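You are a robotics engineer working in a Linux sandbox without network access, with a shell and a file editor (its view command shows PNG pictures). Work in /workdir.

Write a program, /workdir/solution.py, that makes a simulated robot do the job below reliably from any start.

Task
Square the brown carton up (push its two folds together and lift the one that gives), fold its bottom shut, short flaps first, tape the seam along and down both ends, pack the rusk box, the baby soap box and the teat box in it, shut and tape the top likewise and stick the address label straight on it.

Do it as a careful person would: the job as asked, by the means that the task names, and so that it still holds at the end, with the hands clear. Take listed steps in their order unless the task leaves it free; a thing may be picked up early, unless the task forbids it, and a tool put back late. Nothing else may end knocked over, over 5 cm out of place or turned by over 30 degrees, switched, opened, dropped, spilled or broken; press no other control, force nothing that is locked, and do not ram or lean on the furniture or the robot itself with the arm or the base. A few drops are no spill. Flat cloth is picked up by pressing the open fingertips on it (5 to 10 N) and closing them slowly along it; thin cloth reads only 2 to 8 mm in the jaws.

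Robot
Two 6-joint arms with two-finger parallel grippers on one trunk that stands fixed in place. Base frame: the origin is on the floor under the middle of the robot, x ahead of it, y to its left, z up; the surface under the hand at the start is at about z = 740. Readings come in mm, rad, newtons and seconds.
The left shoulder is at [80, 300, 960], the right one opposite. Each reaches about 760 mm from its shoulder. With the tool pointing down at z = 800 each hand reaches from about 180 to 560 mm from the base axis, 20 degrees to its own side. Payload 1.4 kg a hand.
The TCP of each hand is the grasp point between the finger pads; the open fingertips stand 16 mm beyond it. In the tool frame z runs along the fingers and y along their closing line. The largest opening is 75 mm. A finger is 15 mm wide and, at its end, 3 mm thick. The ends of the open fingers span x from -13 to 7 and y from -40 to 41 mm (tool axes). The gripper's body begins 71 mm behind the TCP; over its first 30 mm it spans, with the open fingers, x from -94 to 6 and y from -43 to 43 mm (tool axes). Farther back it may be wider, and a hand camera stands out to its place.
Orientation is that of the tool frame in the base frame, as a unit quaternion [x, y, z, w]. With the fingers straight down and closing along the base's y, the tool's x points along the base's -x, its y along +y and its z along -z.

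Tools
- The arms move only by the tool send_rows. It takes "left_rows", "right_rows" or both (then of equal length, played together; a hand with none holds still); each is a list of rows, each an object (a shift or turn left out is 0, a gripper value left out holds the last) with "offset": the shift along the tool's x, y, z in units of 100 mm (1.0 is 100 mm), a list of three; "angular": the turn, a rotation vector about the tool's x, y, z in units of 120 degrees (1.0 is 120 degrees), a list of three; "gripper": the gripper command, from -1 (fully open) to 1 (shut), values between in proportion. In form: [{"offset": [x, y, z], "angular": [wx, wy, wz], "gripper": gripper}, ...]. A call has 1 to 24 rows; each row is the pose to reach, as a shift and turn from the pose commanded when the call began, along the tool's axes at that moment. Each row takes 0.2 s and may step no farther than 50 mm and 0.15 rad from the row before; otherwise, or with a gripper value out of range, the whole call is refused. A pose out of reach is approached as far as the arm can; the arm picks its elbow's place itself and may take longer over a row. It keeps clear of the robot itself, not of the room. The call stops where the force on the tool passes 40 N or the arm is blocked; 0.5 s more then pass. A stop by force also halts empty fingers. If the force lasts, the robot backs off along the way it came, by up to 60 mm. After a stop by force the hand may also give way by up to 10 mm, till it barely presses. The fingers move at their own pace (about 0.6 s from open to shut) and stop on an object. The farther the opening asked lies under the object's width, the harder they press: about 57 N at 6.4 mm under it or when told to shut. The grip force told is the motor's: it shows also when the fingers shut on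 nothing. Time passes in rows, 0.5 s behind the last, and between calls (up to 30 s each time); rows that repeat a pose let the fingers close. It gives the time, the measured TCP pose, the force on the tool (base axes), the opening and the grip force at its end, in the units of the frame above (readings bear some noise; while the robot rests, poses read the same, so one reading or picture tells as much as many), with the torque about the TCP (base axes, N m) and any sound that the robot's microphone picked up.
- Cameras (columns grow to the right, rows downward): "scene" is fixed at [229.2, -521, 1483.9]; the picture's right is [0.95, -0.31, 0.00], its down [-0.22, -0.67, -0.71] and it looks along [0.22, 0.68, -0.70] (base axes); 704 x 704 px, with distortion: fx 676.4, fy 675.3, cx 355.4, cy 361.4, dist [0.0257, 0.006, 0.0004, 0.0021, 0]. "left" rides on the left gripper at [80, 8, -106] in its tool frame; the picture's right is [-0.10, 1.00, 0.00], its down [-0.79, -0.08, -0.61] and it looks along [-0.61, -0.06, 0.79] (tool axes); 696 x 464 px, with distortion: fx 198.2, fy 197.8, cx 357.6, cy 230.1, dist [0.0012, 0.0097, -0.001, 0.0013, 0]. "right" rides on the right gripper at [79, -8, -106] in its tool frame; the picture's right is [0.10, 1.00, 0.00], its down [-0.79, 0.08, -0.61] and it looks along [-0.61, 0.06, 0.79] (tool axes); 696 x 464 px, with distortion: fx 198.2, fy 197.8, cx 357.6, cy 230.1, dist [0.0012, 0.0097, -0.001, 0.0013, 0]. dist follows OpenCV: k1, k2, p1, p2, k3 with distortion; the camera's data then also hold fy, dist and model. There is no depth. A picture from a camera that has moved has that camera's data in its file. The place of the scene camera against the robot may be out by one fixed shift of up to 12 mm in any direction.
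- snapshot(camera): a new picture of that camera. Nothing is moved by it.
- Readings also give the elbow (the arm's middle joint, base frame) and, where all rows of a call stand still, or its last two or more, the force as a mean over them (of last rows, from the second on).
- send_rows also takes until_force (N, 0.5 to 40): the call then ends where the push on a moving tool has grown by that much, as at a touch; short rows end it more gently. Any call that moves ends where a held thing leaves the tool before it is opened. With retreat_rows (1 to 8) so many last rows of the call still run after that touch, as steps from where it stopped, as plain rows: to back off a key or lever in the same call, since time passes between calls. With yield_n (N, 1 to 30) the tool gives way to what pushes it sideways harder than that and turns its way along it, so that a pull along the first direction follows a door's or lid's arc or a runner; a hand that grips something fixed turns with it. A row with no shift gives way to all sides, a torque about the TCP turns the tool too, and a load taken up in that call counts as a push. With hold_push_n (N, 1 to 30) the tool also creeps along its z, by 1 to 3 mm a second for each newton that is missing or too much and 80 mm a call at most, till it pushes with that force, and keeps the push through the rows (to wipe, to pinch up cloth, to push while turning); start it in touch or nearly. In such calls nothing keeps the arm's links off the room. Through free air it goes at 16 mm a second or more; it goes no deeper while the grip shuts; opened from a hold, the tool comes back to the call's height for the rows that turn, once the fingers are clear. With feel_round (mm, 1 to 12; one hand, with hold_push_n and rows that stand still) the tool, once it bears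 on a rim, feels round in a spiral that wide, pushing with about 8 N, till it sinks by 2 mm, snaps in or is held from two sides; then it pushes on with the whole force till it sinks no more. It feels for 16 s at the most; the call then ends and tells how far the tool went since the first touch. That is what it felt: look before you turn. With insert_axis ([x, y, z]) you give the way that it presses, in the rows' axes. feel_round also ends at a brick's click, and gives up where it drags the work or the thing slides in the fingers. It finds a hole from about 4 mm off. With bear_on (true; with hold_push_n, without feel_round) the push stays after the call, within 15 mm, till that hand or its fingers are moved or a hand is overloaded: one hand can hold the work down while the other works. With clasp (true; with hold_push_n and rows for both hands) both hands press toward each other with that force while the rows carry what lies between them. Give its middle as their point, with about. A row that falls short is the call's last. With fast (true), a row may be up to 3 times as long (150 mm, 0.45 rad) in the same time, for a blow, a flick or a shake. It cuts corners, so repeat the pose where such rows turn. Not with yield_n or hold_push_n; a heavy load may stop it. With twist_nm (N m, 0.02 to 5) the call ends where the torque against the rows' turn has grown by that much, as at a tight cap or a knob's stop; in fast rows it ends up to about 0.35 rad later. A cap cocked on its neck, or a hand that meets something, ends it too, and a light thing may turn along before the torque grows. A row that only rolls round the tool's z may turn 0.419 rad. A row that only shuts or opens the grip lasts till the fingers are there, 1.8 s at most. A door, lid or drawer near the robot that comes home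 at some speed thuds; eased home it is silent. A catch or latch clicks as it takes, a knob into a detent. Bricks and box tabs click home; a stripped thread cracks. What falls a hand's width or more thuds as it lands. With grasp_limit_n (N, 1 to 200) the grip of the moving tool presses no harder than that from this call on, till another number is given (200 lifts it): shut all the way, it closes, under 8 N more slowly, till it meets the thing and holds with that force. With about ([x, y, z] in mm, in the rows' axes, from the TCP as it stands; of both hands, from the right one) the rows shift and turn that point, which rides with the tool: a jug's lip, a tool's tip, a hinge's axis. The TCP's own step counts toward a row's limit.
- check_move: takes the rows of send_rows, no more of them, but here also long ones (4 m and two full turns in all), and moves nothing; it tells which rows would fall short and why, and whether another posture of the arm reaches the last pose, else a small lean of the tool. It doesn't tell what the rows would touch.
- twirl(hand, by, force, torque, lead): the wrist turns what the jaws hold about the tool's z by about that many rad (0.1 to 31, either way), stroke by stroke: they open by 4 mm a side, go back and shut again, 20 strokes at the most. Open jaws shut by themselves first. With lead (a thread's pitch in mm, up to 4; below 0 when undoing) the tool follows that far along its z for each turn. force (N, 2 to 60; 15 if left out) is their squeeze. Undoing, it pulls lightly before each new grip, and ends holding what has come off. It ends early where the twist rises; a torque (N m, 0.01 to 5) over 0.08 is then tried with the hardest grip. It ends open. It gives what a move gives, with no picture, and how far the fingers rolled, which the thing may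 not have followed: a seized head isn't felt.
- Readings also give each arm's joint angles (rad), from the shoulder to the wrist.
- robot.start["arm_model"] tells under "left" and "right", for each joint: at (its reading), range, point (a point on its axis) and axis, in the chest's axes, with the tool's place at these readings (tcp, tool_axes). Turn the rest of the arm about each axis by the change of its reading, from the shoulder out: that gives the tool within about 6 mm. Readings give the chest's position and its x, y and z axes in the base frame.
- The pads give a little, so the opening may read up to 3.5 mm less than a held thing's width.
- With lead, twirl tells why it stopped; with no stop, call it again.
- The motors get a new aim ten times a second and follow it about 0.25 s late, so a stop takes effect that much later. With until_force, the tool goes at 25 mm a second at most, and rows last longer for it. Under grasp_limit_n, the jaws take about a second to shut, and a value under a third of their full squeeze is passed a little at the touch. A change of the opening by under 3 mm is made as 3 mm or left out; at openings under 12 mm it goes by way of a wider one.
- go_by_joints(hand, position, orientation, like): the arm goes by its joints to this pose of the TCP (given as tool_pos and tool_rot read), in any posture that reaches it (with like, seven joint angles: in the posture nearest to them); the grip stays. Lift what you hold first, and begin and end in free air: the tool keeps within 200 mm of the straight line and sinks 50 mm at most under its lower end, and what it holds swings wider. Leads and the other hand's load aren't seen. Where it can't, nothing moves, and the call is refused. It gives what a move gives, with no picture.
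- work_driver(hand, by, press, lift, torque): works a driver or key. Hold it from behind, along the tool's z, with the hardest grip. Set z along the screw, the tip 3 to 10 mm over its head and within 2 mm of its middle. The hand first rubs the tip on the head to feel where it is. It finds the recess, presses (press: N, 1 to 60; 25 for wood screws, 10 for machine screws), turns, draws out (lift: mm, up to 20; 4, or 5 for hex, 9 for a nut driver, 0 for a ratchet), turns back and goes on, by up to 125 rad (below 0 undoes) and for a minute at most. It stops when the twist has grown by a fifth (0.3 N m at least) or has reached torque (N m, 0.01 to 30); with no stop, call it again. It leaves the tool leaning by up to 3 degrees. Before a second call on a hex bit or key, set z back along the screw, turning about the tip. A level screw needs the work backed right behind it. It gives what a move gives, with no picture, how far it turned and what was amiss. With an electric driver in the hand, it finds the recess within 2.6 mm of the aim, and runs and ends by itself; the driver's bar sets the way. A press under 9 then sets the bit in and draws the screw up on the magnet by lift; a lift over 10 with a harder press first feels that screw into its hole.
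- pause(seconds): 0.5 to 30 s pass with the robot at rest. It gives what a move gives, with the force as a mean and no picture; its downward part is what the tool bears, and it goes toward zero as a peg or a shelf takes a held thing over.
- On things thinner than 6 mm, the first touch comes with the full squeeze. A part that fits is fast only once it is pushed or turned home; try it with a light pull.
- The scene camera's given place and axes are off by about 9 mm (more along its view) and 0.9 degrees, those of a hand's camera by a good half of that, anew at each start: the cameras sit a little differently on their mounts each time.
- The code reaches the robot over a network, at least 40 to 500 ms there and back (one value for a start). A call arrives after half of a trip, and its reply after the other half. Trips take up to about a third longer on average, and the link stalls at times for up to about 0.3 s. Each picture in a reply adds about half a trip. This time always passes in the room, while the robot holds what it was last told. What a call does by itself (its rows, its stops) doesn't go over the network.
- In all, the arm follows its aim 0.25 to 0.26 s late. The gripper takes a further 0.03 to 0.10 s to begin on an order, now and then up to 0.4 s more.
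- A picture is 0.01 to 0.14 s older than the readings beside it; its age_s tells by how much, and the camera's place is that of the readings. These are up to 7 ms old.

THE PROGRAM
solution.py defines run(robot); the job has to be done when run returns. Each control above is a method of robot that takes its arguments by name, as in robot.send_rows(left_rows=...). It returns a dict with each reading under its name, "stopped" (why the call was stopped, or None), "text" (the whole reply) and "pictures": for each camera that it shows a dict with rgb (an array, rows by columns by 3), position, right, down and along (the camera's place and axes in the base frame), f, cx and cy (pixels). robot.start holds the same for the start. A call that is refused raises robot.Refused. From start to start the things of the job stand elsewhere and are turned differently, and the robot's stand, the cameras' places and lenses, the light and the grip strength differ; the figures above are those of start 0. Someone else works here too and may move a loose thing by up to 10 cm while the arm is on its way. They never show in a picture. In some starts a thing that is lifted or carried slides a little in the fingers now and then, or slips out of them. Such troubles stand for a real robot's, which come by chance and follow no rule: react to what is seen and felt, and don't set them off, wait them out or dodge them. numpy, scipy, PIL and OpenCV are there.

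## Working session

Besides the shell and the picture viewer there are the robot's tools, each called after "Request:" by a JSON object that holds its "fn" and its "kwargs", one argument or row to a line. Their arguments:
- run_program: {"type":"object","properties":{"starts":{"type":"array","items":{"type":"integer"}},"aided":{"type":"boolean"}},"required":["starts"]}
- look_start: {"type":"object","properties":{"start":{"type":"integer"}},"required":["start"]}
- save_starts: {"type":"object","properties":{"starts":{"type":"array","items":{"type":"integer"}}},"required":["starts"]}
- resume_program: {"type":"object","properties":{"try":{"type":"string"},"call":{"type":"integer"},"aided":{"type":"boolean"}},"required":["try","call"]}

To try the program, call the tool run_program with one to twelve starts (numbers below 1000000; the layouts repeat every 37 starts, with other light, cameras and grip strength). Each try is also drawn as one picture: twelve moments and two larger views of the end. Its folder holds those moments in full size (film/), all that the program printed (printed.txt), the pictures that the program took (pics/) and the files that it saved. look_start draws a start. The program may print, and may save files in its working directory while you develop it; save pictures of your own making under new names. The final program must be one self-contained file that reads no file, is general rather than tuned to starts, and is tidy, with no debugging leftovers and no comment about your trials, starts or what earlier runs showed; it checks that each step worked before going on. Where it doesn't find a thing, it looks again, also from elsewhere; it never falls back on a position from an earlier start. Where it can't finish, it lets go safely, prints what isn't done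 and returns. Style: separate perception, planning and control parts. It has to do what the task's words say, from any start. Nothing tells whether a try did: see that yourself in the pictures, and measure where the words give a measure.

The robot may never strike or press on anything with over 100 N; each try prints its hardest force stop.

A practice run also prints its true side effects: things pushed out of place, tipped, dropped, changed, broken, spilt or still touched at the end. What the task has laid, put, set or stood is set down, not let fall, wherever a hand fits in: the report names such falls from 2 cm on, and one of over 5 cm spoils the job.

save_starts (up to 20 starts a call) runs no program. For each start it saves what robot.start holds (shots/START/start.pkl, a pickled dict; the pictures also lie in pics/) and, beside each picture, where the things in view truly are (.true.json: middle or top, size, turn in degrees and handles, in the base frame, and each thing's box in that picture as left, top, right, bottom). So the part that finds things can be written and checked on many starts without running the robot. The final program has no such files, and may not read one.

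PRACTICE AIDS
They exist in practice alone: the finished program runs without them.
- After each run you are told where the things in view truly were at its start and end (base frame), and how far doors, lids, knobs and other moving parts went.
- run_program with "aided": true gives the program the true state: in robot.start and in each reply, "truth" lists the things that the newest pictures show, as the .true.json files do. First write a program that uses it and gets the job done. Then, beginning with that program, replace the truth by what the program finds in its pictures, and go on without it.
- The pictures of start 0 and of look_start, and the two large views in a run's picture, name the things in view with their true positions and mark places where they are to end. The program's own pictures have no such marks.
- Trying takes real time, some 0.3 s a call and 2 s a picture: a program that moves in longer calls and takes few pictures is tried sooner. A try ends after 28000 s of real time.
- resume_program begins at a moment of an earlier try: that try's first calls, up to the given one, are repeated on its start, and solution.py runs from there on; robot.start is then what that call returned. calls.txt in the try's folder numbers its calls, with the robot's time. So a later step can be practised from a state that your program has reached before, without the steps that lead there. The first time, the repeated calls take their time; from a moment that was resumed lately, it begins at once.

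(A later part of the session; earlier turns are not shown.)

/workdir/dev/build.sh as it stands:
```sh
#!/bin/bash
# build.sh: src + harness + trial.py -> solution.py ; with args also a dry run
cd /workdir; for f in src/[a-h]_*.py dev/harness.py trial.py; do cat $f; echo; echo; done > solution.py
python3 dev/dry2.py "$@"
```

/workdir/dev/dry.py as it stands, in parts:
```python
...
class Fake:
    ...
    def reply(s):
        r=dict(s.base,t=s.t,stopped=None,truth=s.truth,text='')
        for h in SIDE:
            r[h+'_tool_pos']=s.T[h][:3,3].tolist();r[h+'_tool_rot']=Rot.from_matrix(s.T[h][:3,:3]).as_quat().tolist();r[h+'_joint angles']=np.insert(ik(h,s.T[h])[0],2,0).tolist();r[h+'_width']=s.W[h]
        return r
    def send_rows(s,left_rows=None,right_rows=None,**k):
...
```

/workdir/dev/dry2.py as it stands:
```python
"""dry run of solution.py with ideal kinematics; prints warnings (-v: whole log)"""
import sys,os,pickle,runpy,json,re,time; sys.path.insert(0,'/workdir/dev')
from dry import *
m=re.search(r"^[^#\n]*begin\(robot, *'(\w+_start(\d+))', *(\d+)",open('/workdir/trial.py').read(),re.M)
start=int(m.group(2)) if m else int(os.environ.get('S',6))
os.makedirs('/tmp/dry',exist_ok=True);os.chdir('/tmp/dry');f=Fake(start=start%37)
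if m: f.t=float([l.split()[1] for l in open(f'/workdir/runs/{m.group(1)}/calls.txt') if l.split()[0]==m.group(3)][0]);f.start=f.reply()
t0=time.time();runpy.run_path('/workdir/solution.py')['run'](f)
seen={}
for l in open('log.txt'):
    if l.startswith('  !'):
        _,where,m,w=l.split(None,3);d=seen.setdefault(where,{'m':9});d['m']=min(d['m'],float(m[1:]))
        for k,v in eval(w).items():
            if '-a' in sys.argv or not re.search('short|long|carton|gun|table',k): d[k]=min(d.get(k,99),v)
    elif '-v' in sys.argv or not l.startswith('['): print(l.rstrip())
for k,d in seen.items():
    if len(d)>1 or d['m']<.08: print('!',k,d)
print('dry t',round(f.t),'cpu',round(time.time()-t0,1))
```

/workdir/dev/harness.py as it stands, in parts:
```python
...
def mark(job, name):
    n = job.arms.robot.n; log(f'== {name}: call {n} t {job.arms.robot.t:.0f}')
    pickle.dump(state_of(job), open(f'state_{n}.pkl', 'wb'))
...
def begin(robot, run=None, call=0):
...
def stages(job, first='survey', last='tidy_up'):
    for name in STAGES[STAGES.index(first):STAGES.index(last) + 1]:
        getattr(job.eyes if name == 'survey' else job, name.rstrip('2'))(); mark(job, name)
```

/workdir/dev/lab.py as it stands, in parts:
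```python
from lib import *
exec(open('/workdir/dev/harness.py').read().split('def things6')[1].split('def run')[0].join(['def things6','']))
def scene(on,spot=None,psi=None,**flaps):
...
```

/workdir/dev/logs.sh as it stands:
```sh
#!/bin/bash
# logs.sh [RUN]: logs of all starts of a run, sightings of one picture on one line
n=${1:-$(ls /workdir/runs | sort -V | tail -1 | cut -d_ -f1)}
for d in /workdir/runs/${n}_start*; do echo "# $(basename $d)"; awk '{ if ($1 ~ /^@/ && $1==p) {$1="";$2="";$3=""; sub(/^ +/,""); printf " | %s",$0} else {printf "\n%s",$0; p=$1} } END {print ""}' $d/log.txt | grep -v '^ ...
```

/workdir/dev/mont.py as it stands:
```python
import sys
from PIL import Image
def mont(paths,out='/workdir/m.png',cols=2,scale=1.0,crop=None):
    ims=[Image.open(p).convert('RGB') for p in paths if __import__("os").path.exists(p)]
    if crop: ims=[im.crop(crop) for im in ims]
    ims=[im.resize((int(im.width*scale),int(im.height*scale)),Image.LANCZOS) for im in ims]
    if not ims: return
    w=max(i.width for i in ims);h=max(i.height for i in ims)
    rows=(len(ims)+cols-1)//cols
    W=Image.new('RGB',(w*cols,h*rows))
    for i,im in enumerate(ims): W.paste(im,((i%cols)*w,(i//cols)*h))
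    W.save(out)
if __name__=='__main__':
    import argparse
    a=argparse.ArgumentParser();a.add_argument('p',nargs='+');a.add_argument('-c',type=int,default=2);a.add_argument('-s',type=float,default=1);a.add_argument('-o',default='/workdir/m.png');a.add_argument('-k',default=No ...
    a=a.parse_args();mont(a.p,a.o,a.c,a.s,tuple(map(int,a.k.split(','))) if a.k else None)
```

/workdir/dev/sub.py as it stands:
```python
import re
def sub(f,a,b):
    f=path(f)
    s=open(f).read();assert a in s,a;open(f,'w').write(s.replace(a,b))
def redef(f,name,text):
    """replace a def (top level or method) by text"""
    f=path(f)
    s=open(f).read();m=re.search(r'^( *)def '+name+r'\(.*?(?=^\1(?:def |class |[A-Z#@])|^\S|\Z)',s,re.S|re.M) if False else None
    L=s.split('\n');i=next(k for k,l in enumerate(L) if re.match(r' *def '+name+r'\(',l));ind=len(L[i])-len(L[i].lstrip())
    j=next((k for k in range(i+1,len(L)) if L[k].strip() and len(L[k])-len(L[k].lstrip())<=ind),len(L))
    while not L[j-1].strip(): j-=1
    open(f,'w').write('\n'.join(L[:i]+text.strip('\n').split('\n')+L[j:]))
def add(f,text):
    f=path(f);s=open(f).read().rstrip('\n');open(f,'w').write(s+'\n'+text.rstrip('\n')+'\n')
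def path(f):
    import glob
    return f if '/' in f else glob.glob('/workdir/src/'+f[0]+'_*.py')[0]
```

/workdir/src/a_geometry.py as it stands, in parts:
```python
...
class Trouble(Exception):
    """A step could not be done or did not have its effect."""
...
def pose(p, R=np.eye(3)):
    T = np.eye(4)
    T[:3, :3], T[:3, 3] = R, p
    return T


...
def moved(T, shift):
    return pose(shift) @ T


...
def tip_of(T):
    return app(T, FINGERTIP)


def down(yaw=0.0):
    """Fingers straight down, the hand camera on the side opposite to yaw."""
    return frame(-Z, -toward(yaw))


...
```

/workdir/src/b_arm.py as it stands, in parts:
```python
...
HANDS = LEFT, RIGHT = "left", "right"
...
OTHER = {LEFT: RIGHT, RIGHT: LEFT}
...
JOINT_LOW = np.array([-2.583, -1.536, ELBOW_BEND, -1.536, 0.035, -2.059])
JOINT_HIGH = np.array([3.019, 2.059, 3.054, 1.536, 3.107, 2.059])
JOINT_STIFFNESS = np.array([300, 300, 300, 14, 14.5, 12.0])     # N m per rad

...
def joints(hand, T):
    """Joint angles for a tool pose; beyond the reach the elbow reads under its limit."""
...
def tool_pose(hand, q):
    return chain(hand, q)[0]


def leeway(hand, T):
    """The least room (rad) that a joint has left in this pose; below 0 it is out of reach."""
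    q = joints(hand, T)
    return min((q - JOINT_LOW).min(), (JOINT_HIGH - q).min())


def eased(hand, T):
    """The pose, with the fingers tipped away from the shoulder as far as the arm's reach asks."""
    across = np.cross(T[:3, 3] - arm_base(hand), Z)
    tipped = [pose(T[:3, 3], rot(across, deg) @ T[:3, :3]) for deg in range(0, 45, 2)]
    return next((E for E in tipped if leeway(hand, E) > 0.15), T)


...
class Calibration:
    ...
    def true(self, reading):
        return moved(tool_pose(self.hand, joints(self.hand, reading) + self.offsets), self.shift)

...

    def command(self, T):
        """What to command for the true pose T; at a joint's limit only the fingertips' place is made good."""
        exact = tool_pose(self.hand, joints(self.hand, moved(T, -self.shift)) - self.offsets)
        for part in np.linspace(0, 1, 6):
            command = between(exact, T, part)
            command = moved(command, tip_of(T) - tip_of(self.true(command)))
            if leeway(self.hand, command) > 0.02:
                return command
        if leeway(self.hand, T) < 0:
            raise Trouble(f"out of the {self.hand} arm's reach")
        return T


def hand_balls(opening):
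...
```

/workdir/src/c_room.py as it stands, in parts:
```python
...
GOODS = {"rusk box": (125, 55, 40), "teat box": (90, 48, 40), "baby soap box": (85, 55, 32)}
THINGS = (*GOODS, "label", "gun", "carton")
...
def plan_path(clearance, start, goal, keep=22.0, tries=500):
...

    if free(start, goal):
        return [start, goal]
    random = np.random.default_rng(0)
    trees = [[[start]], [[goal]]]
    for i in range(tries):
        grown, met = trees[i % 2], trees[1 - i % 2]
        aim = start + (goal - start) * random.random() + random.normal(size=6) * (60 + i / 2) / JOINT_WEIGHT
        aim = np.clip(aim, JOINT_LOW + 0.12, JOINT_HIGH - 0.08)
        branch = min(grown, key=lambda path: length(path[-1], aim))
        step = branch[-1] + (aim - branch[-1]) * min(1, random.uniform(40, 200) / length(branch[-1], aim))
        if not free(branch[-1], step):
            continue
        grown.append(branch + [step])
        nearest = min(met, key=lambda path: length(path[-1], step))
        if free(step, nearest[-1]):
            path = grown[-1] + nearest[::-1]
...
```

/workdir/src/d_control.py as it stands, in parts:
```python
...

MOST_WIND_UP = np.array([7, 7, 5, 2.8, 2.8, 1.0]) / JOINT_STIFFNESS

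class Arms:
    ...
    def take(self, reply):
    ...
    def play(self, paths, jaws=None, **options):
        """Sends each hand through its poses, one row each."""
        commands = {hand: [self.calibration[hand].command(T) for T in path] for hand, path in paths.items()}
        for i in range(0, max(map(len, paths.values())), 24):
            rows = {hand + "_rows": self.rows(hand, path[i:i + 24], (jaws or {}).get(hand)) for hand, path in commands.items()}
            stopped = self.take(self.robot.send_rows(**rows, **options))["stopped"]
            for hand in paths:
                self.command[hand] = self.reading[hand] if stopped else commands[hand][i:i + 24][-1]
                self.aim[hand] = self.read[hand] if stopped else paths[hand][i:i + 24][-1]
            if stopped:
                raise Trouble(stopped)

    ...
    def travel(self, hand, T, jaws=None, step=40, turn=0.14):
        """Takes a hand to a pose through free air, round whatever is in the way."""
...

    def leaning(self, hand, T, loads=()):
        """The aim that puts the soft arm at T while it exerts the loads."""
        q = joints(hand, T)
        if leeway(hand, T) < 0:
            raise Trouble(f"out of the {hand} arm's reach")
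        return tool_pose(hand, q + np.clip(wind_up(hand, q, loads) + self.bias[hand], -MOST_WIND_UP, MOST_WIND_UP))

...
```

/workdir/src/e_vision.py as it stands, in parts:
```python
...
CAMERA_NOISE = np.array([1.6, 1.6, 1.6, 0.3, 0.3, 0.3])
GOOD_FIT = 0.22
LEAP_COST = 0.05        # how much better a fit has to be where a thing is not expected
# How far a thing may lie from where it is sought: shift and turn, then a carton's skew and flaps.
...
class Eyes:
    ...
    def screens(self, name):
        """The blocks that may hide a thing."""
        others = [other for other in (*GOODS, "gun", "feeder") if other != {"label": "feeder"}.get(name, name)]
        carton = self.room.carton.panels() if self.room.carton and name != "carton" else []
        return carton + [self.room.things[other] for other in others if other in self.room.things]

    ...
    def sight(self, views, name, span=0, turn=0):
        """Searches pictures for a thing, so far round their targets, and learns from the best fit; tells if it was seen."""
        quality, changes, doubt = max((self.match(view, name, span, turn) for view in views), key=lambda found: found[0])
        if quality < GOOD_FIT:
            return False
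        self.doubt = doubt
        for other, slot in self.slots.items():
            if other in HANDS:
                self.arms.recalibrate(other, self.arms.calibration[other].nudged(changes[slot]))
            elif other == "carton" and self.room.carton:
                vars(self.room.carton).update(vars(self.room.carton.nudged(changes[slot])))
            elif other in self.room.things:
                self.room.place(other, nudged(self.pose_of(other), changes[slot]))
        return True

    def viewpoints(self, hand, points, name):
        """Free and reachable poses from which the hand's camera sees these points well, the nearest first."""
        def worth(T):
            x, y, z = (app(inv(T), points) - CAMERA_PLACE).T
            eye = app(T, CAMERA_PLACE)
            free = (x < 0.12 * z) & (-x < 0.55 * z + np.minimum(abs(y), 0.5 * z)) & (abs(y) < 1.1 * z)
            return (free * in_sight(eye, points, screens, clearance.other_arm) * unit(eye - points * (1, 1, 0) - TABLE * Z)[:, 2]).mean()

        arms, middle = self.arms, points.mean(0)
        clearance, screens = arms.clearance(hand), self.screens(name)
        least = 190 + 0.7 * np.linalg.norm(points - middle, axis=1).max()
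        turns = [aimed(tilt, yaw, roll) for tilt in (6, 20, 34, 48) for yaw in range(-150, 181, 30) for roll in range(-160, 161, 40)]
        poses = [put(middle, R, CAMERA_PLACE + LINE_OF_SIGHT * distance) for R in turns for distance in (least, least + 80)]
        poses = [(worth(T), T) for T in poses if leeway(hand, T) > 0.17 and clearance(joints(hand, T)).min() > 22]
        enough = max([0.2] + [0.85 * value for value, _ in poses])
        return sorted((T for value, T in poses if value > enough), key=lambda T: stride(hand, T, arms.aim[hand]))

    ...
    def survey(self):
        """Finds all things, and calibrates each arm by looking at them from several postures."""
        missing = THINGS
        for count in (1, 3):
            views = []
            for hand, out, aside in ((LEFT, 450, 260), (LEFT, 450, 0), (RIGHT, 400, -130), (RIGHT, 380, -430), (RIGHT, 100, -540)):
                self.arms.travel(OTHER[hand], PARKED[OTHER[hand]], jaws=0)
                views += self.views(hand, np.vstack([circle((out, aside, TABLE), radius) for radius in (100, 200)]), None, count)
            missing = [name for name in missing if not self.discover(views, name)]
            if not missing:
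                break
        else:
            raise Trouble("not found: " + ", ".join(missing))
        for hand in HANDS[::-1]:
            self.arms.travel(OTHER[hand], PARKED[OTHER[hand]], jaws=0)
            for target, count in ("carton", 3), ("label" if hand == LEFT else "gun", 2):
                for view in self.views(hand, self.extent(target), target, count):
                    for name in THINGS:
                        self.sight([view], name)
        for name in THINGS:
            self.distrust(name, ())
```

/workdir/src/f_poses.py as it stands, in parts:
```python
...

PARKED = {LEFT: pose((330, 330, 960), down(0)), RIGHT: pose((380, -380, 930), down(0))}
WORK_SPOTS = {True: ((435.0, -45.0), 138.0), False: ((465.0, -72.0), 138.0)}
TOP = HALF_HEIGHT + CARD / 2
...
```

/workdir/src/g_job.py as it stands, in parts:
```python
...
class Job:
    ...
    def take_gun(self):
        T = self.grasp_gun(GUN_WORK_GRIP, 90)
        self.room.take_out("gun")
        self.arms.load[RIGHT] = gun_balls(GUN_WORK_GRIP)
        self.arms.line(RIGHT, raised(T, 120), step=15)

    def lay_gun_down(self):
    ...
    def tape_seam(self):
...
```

View /workdir/runs/082_start0/film.png

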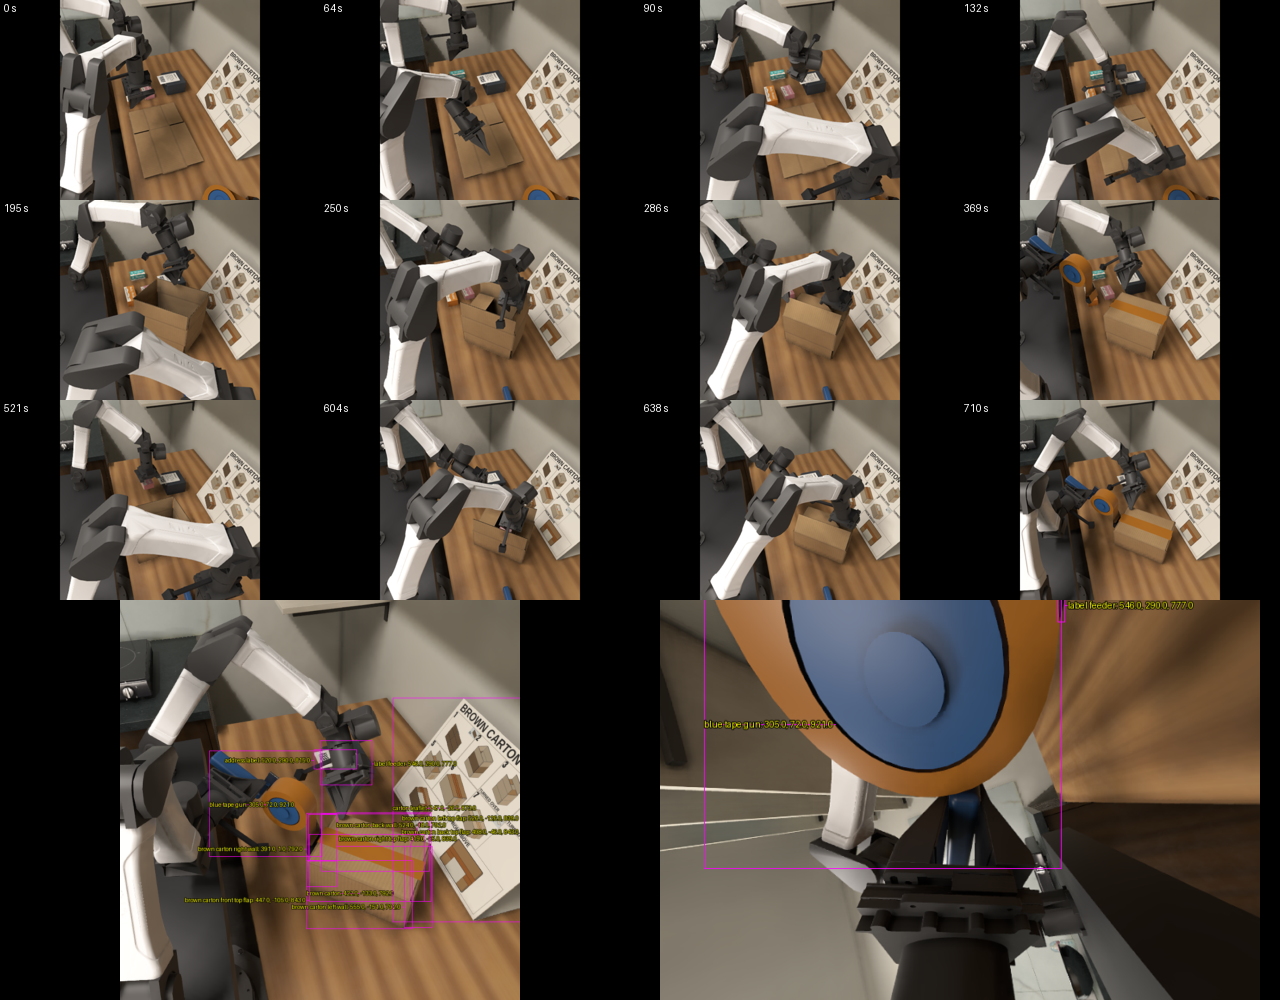

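```bash
cd /workdir; cat > /tmp/e.py <<'E'
import sys; sys.path.insert(0,'/workdir/dev')
from sub import *
redef('b','command','''    def command(self, T):
        """What to command for the true pose T; at a joint's limit only the fingertips' place is made good."""
        q = joints(self.hand, moved(T, -self.shift)) - self.offsets
        for _ in range(8):
            command = tool_pose(self.hand, np.clip(q, JOINT_LOW + 0.02, JOINT_HIGH - 0.02))
            miss = tip_of(T) - tip_of(self.true(command))
            if np.linalg.norm(miss) < 0.2:
                break
            q = joints(self.hand, moved(command, miss))
        if np.linalg.norm(miss) > 8:
            raise Trouble(f"out of the {self.hand} arm's reach")
        return command
''')
sub('b','JOINT_STIFFNESS = ','''EASY_LOW = np.array([-1.6, -0.25, 0.42, -1.36, 0.21, -1.88])      # free of the limits and of the robot's own body
EASY_HIGH = np.array([1.25, 1.88, 2.4, 1.36, 2.93, 1.88])
JOINT_STIFFNESS = ''')
sub('b','def eased(','''def is_easy(hand, T):
    q = joints(hand, T)
    return ((EASY_LOW < q) & (q < EASY_HIGH)).all()


def eased(''')
sub('c','aim = np.clip(aim, JOINT_LOW + 0.12, JOINT_HIGH - 0.08)','aim = np.clip(aim, np.minimum(ends.min(0), EASY_LOW - 0.1), np.maximum(ends.max(0), EASY_HIGH + 0.1))')
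sub('d','''            stopped = self.take(self.robot.send_rows(**rows, **options))["stopped"]
''','''            reply = self.take(self.robot.send_rows(**rows, **options))
            stopped = reply["stopped"] or next((line for line in reply["text"].split("\\n") if "out of reach" in line), None)
''')
sub('d','''        q = joints(hand, T)
        if leeway(hand, T) < 0:
            raise Trouble(f"out of the {hand} arm's reach")
''','''        q = joints(hand, T)
        if leeway(hand, T) < -0.1:
            raise Trouble(f"out of the {hand} arm's reach")
''')
sub('e','if leeway(hand, T) > 0.17 and clearance','if is_easy(hand, T) and clearance')
sub('e','(*GOODS, "gun", "feeder")','(*GOODS, "gun", "feeder", "stand")')
E
python3 /tmp/e.py; cat > trial.py <<'E'
def trial(robot):
    job = begin(robot, '082_start0', 334)
    job.take_gun(); job.tape_seam(); job.lay_gun_down(); mark(job, 'shut_end2')
    stages(job, 'stick_label')
E
dev/build.sh
```

```text
gun width 0.0
== shut_end2: call 370 t 738
== stick_label: call 401 t 802
gun width 0.0
== tidy_up: call 410 t 822
! roll_tape:1458 {'m': 0.06}
! take_label:1605 {'m': 0.16, 'l:label': 0}
! stick_label:1617 {'m': 0.37, 'l:other arm': 6}
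dry t 822 cpu 2.1
```

Request:
{"fn": "resume_program", "kwargs": {
  "try": "082_start0",
  "call": 334,
  "aided": true
}}

```text
start 0: the program ran to its end; ended at 807 s after 76 calls; force stops 0; side effects: none; picture: runs/084_start0/film.png
truly, at the start (base frame, mm): brown carton middle [386.0, 55.0, 742.0], turned -90.0 degrees; rusk box middle [296.0, 270.0, 760.0], turned -90.0 degrees; brown carton inside top [341.0, 55.0, 818.0], turned -90.0 degrees; baby soap box middle [392.0, 275.0, 756.0], turned -84.0 degrees; teat box middle [370.0, 444.0, 760.0], turned -2.0 degrees; address label middle [520.0, 290.0, 815.0], turned -90.0 degrees; brown carton left bottom flap middle [301.0, 90.0, 748.0], turned to 0.0 degrees (shut 90.0, open 0.0); brown carton front bottom flap middle [297.0, 55.0, 742.0], turned to 0.0 degrees (shut 90.0, open 0.0); brown carton left wall middle [386.0, 90.0, 748.0], turned to 2.0 degrees (shut 90.0, open 0.0); brown carton back bottom flap middle [297.0, -95.0, 751.0], turned to 0.0 degrees (shut 90.0, open 0.0); brown carton back wall middle [386.0, -95.0, 751.0], turned to 178.0 degrees (shut 90.0, open 0.0); brown carton right bottom flap middle [301.0, -130.0, 744.0], turned to -0.0 degrees (shut 90.0, open 0.0); brown carton left top flap middle [471.0, 90.0, 748.0], turned to 0.0 degrees (shut 90.0, open 0.0); brown carton right wall middle [386.0, -130.0, 744.0], turned to 2.0 degrees (shut 90.0, open 0.0); brown carton front top flap middle [475.0, 55.0, 742.0], turned to 0.0 degrees (shut 90.0, open 0.0); brown carton back top flap middle [475.0, -95.0, 751.0], turned to 0.0 degrees (shut 90.0, open 0.0)
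truly, at the end (base frame, mm): brown carton middle [422.0, -133.0, 792.0], turned 137.0 degrees; address label middle [457.0, -101.0, 845.0], turned -133.0 degrees; blue tape gun middle [444.0, -390.0, 769.0], turned 13.0 degrees; label feeder middle [546.0, 290.0, 777.0], turned -90.0 degrees; brown carton front top flap middle [448.0, -105.0, 843.0], turned to 90.2 degrees (shut 90.0, open 0.0); brown carton left top flap middle [527.0, -126.0, 839.0], turned to 89.9 degrees (shut 90.0, open 0.0); brown carton left wall middle [555.0, -151.0, 792.0], turned to 88.8 degrees (shut 90.0, open 0.0); brown carton front bottom flap middle [448.0, -105.0, 742.0], turned to 90.0 degrees (shut 90.0, open 0.0); brown carton back top flap middle [498.0, -46.0, 843.0], turned to 90.2 degrees (shut 90.0, open 0.0); brown carton right top flap middle [419.0, -25.0, 839.0], turned to 89.9 degrees (shut 90.0, open 0.0); brown carton right wall middle [391.0, 0.0, 792.0], turned to 88.8 degrees (shut 90.0, open 0.0); brown carton back wall middle [524.0, -18.0, 792.0], turned to 91.2 degrees (shut 90.0, open 0.0)
truly, parts that move: brown carton left bottom flap turns from 90 (shut) to 0 (open) degrees: 0 at the start, -9.2 to 161.9 on the way, 89.7 at the end; brown carton front bottom flap turns from 90 (shut) to 0 (open) degrees: 0 at the start, -1.3 to 90.3 on the way, 90 at the end; brown carton left wall turns from 90 (shut) to 0 (open) degrees: 2 at the start, 2 to 135 on the way, 88.8 at the end; brown carton back bottom flap turns from 90 (shut) to 0 (open) degrees: 0 at the start, -0.9 to 90.3 on the way, 90 at the end; brown carton back wall turns from 90 (shut) to 0 (open) degrees: 178 at the start, 45 to 178 on the way, 91.2 at the end; brown carton right bottom flap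 turns from 90 (shut) to 0 (open) degrees: -0 at the start, -0.3 to 90 on the way, 89.7 at the end; brown carton left top flap turns from 90 (shut) to 0 (open) degrees: 0 at the start, -1.5 to 91.3 on the way, 89.9 at the end; brown carton right wall turns from 90 (shut) to 0 (open) degrees: 2 at the start, 2 to 135 on the way, 88.8 at the end
```

```bash
cd /workdir; dev/logs.sh | tail -22 | cut -c1-200; d=runs/084_start0; python3 dev/mont.py $d/peeled.png $d/above.png $d/laid.png $(ls $d/v/*.png | sort -V | tail -2) $(ls $d/film/* | tail -1) -c 2 -s 1
```

```text
[691] side Le[-2,-12,24]F[1,-4,-15] Re[2,-2,8]F[1,2,-2] bb=90 bt=90 fb=90 ft=90 lb=90 lt=90 lw=89 d[4,5,0] -0.7deg t90
[697] s20 e2,-1 p0.8 roller[-23,0,65] n-12 [1,0,0] d[4,5,0] rip, rip, rip, rip
[701] s70 e0,-1 p0.8 roller[-71,-2,64] n-36 [2,0,-1] d[4,5,0] rip, rip
[704] s96 e-3,-1 p1.1 roller[-94,-2,63] n-51 [4,1,-1] d[4,5,0] rip, rip
[706] edge 106 roller[-107,0,64] n-55 [4,0,-2] d[4,5,0]
[707] edge 113 roller[-122,1,56] n-55 [1,0,-2] d[4,5,0]
[708] s140 e9,1 p-0.0 roller[-124,-4,35] n-59 [0,1,-3] d[4,5,0] rip
[709] s152 e4,0 p-0.6 roller[-124,-2,28] n-59 [-1,0,-3] d[4,5,0]
[710] s166 e3,0 p-0.9 roller[-124,-2,15] n-59 [-1,1,-3] d[4,5,0]
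[711] s180 e-1,0 p-0.8 roller[-124,-1,5] n-59 [-1,1,-2] d[4,5,0] rip
== shut_end2: call 368 t 727
@371 stick_label l cart [24,24,6,4,12,16] [1,0,0]~3 [-3,87,87,90,90]
@374 approach l labe [53,52] [-5,1,0]0 
[747] pinched label Le[4,1,10]F[6,1,-6] w0.0 w49.9 bt=90 ft=90 lt=90 lw=89 d[0,0,0] -0.0deg t90
[752] peeled bt=90 ft=90 lt=90 lw=89 d[-1,-1,0] -0.0deg t90
[758] above bt=90 ft=90 lt=90 lw=89 d[-1,-1,0] -0.0deg t90
[762] laid Le[2,-1,5]F[2,-1,-2] bt=90 ft=90 lt=90 lw=89 d[1,0,0] -0.0deg t90
@400 stick_label r stuc [66,65] [-1,2,0]-0 
== stick_label: call 400 t 787
@402 approach r gun [56,56] [-1,0,0]-1 
gun width 21.8
== tidy_up: call 410 t 807
```

View /workdir/m.png

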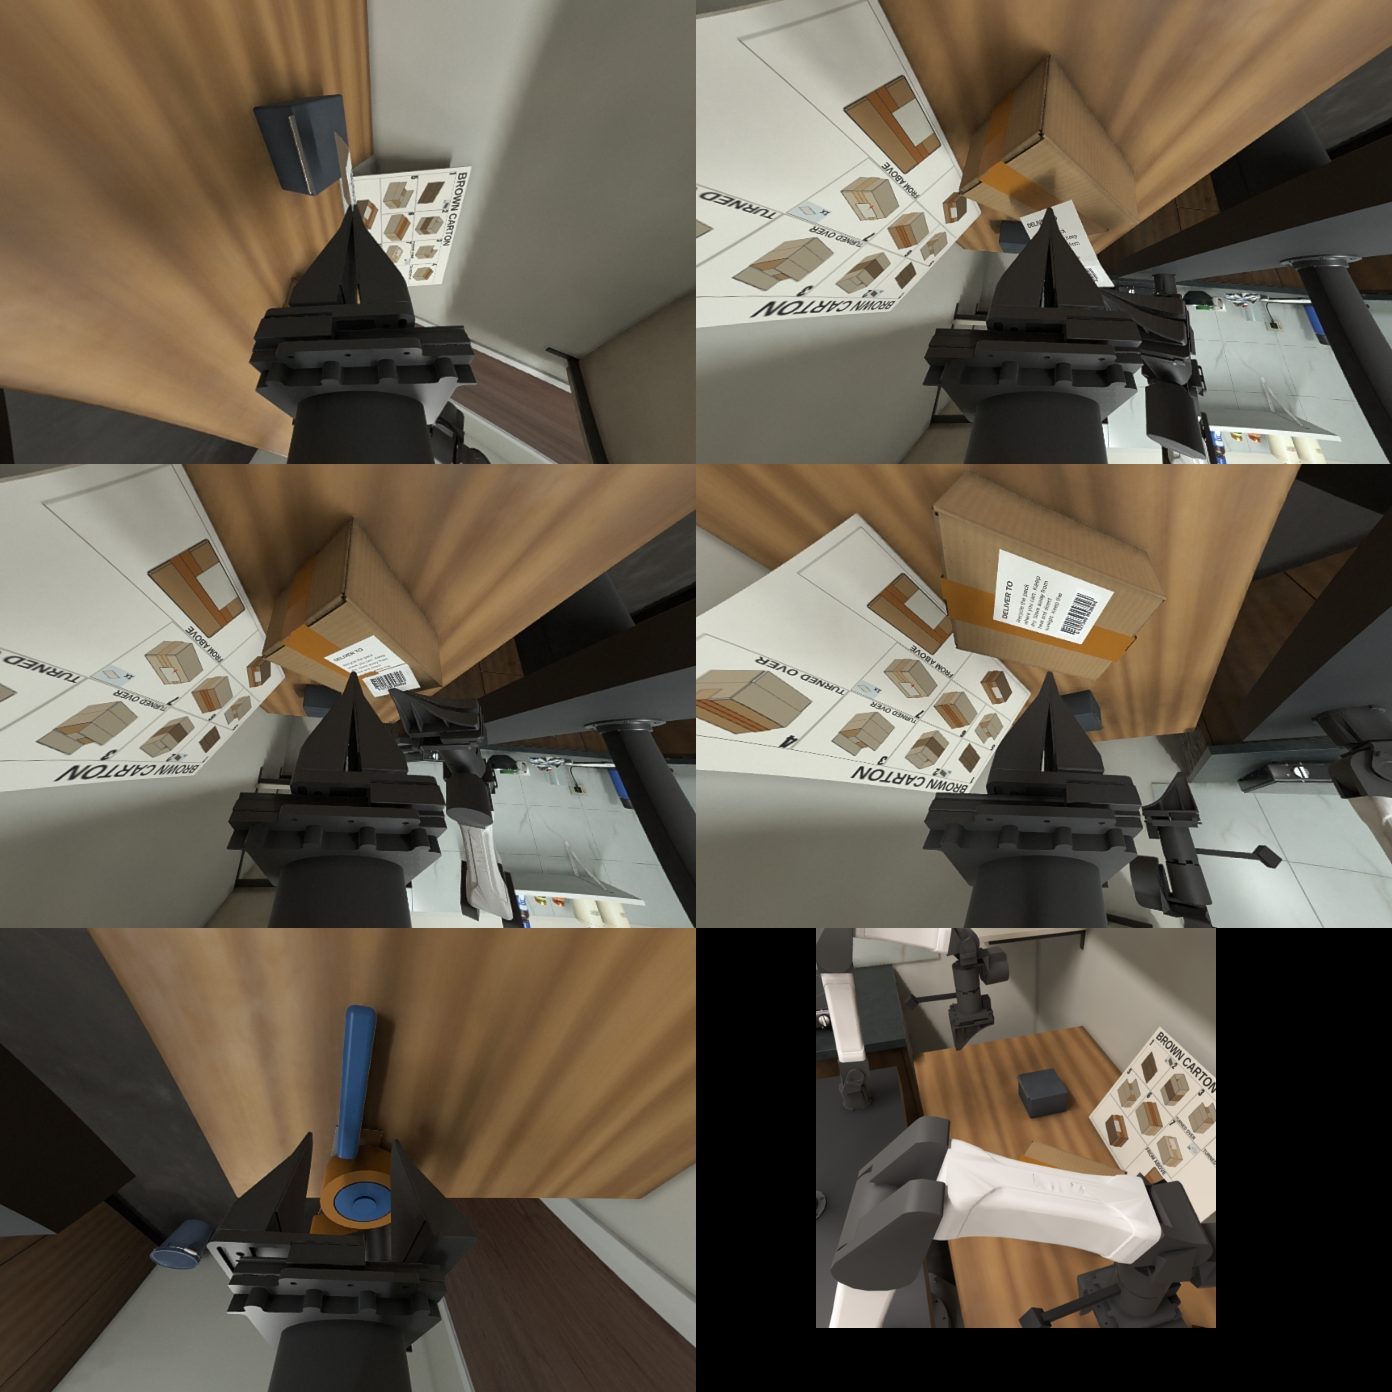

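```bash
cd /workdir; python3 -c "
import cv2,numpy as np
a=cv2.imread('runs/084_start0/film.png')[600:]
b=cv2.imread('runs/084_start0/above.png')[60:260,110:270]
b=cv2.resize(b,None,fx=2,fy=2,interpolation=cv2.INTER_CUBIC)[::-1,::-1]
cv2.imwrite('m.png',np.hstack([a[:,100:],b]))"
```

```text
(no output)
```

View /workdir/m.png

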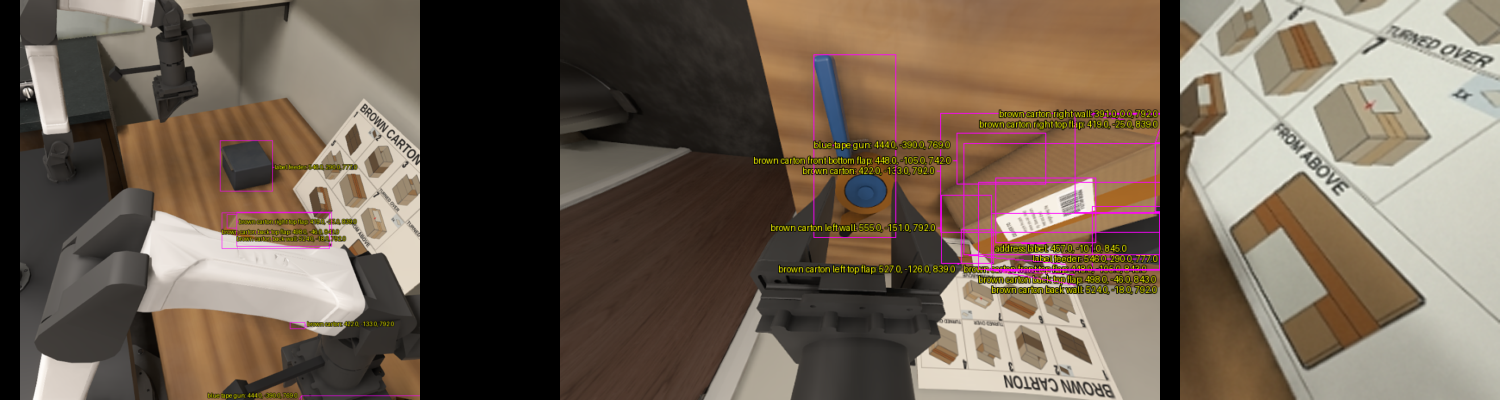

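```bash
cd /workdir; cat > /tmp/e.py <<'E'
import sys; sys.path.insert(0,'/workdir/dev')
from sub import *
sub('e','GOOD_FIT = 0.22\n','GOOD_FIT = {"carton": 0.18, "gun": 0.28, "label": 0.33, "stuck label": 0.33, **dict.fromkeys(GOODS, 0.25)}\n')
sub('e','quality < GOOD_FIT:','quality < GOOD_FIT[name]:')
sub('e','''        missing = THINGS
''','''        missing = THINGS
        for hand in HANDS[::-1]:
            self.arms.park(hand)
''')
s=open(path('e')).read().replace('self.arms.travel(OTHER[hand], PARKED[OTHER[hand]], jaws=0)','self.arms.park(OTHER[hand])');open(path('e'),'w').write(s)
import re
s=open(path('g')).read();s=re.sub(r'travel\((LEFT|RIGHT), PARKED\[\1\]\)',r'park(\1)',s);open(path('g'),'w').write(s)
sub('f','PARKED = {LEFT: pose((330, 330, 960), down(0)), RIGHT: pose((380, -380, 930), down(0))}\n','')
sub('d','MOST_WIND_UP = ','PARKED = {LEFT: pose((330, 330, 960), down(0)), RIGHT: pose((380, -380, 930), down(0))}\nMOST_WIND_UP = ')
sub('d','    def leaning(','''    def park(self, hand):
        self.travel(hand, PARKED[hand], jaws=0)

    def leaning(''')
E
python3 /tmp/e.py; cat > trial.py <<'E'
def trial(robot):
    stages(begin(robot))
E
for s in 11 10 3; do S=$s dev/build.sh | grep -v '^==\|^gun\|^table'; done
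```

```text
left 46.9619140625 [ 1.1 -8.9 -4.5]
right 29.687205470846845 [ 9.6 -0.7 -2.8]
left 10.917865753173828 [ 5.9 -7.6 -2.7]
right 22.679716860800827 [ 4.5  8.5 -2.7]
! carry:1322 {'m': 0.03}
! roll_tape:1463 {'m': 0.07}
! tape_seam:1497 {'m': 0.09, 'r:mast': -5, 'r:other arm': 3}
! lay_gun_down:1439 {'m': 0.16, 'r:mast': 8}
! take_label:1610 {'m': 0.7, 'l:label': 0}
! stick_label:1622 {'m': 0.45, 'l:other arm': 6}
dry t 834 cpu 12.1
left 47.613055045945735 [ 1.1 -8.9 -4.5]
right 29.687205470846845 [ 9.6 -0.7 -2.8]
left 16.28694725036621 [ 5.9 -7.6 -2.7]
right 22.679716860800827 [ 4.5  8.5 -2.7]
! carry:1322 {'m': 0.03}
! roll_tape:1463 {'m': 0.07}
! tape_seam:1497 {'m': 0.09, 'r:mast': -5, 'r:other arm': 3}
! lay_gun_down:1439 {'m': 0.16, 'r:mast': 8}
! take_label:1610 {'m': 0.7, 'l:label': 0}
! stick_label:1622 {'m': 0.45, 'l:other arm': 6}
dry t 839 cpu 11.4
left 47.613055045945735 [ 1.1 -8.9 -4.5]
right 29.687205470846845 [ 9.6 -0.7 -2.8]
left 14.09661865234375 [ 5.9 -7.6 -2.7]
right 22.679716860800827 [ 4.5  8.5 -2.7]
! carry:1322 {'m': 0.03}
! roll_tape:1463 {'m': 0.07}
! tape_seam:1497 {'m': 0.09, 'r:mast': -5, 'r:other arm': 3}
! lay_gun_down:1439 {'m': 0.16, 'r:mast': 8}
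! take_label:1610 {'m': 0.53, 'l:label': 0}
! stick_label:1622 {'m': 0.45, 'l:other arm': 6}
dry t 830 cpu 11.4
```

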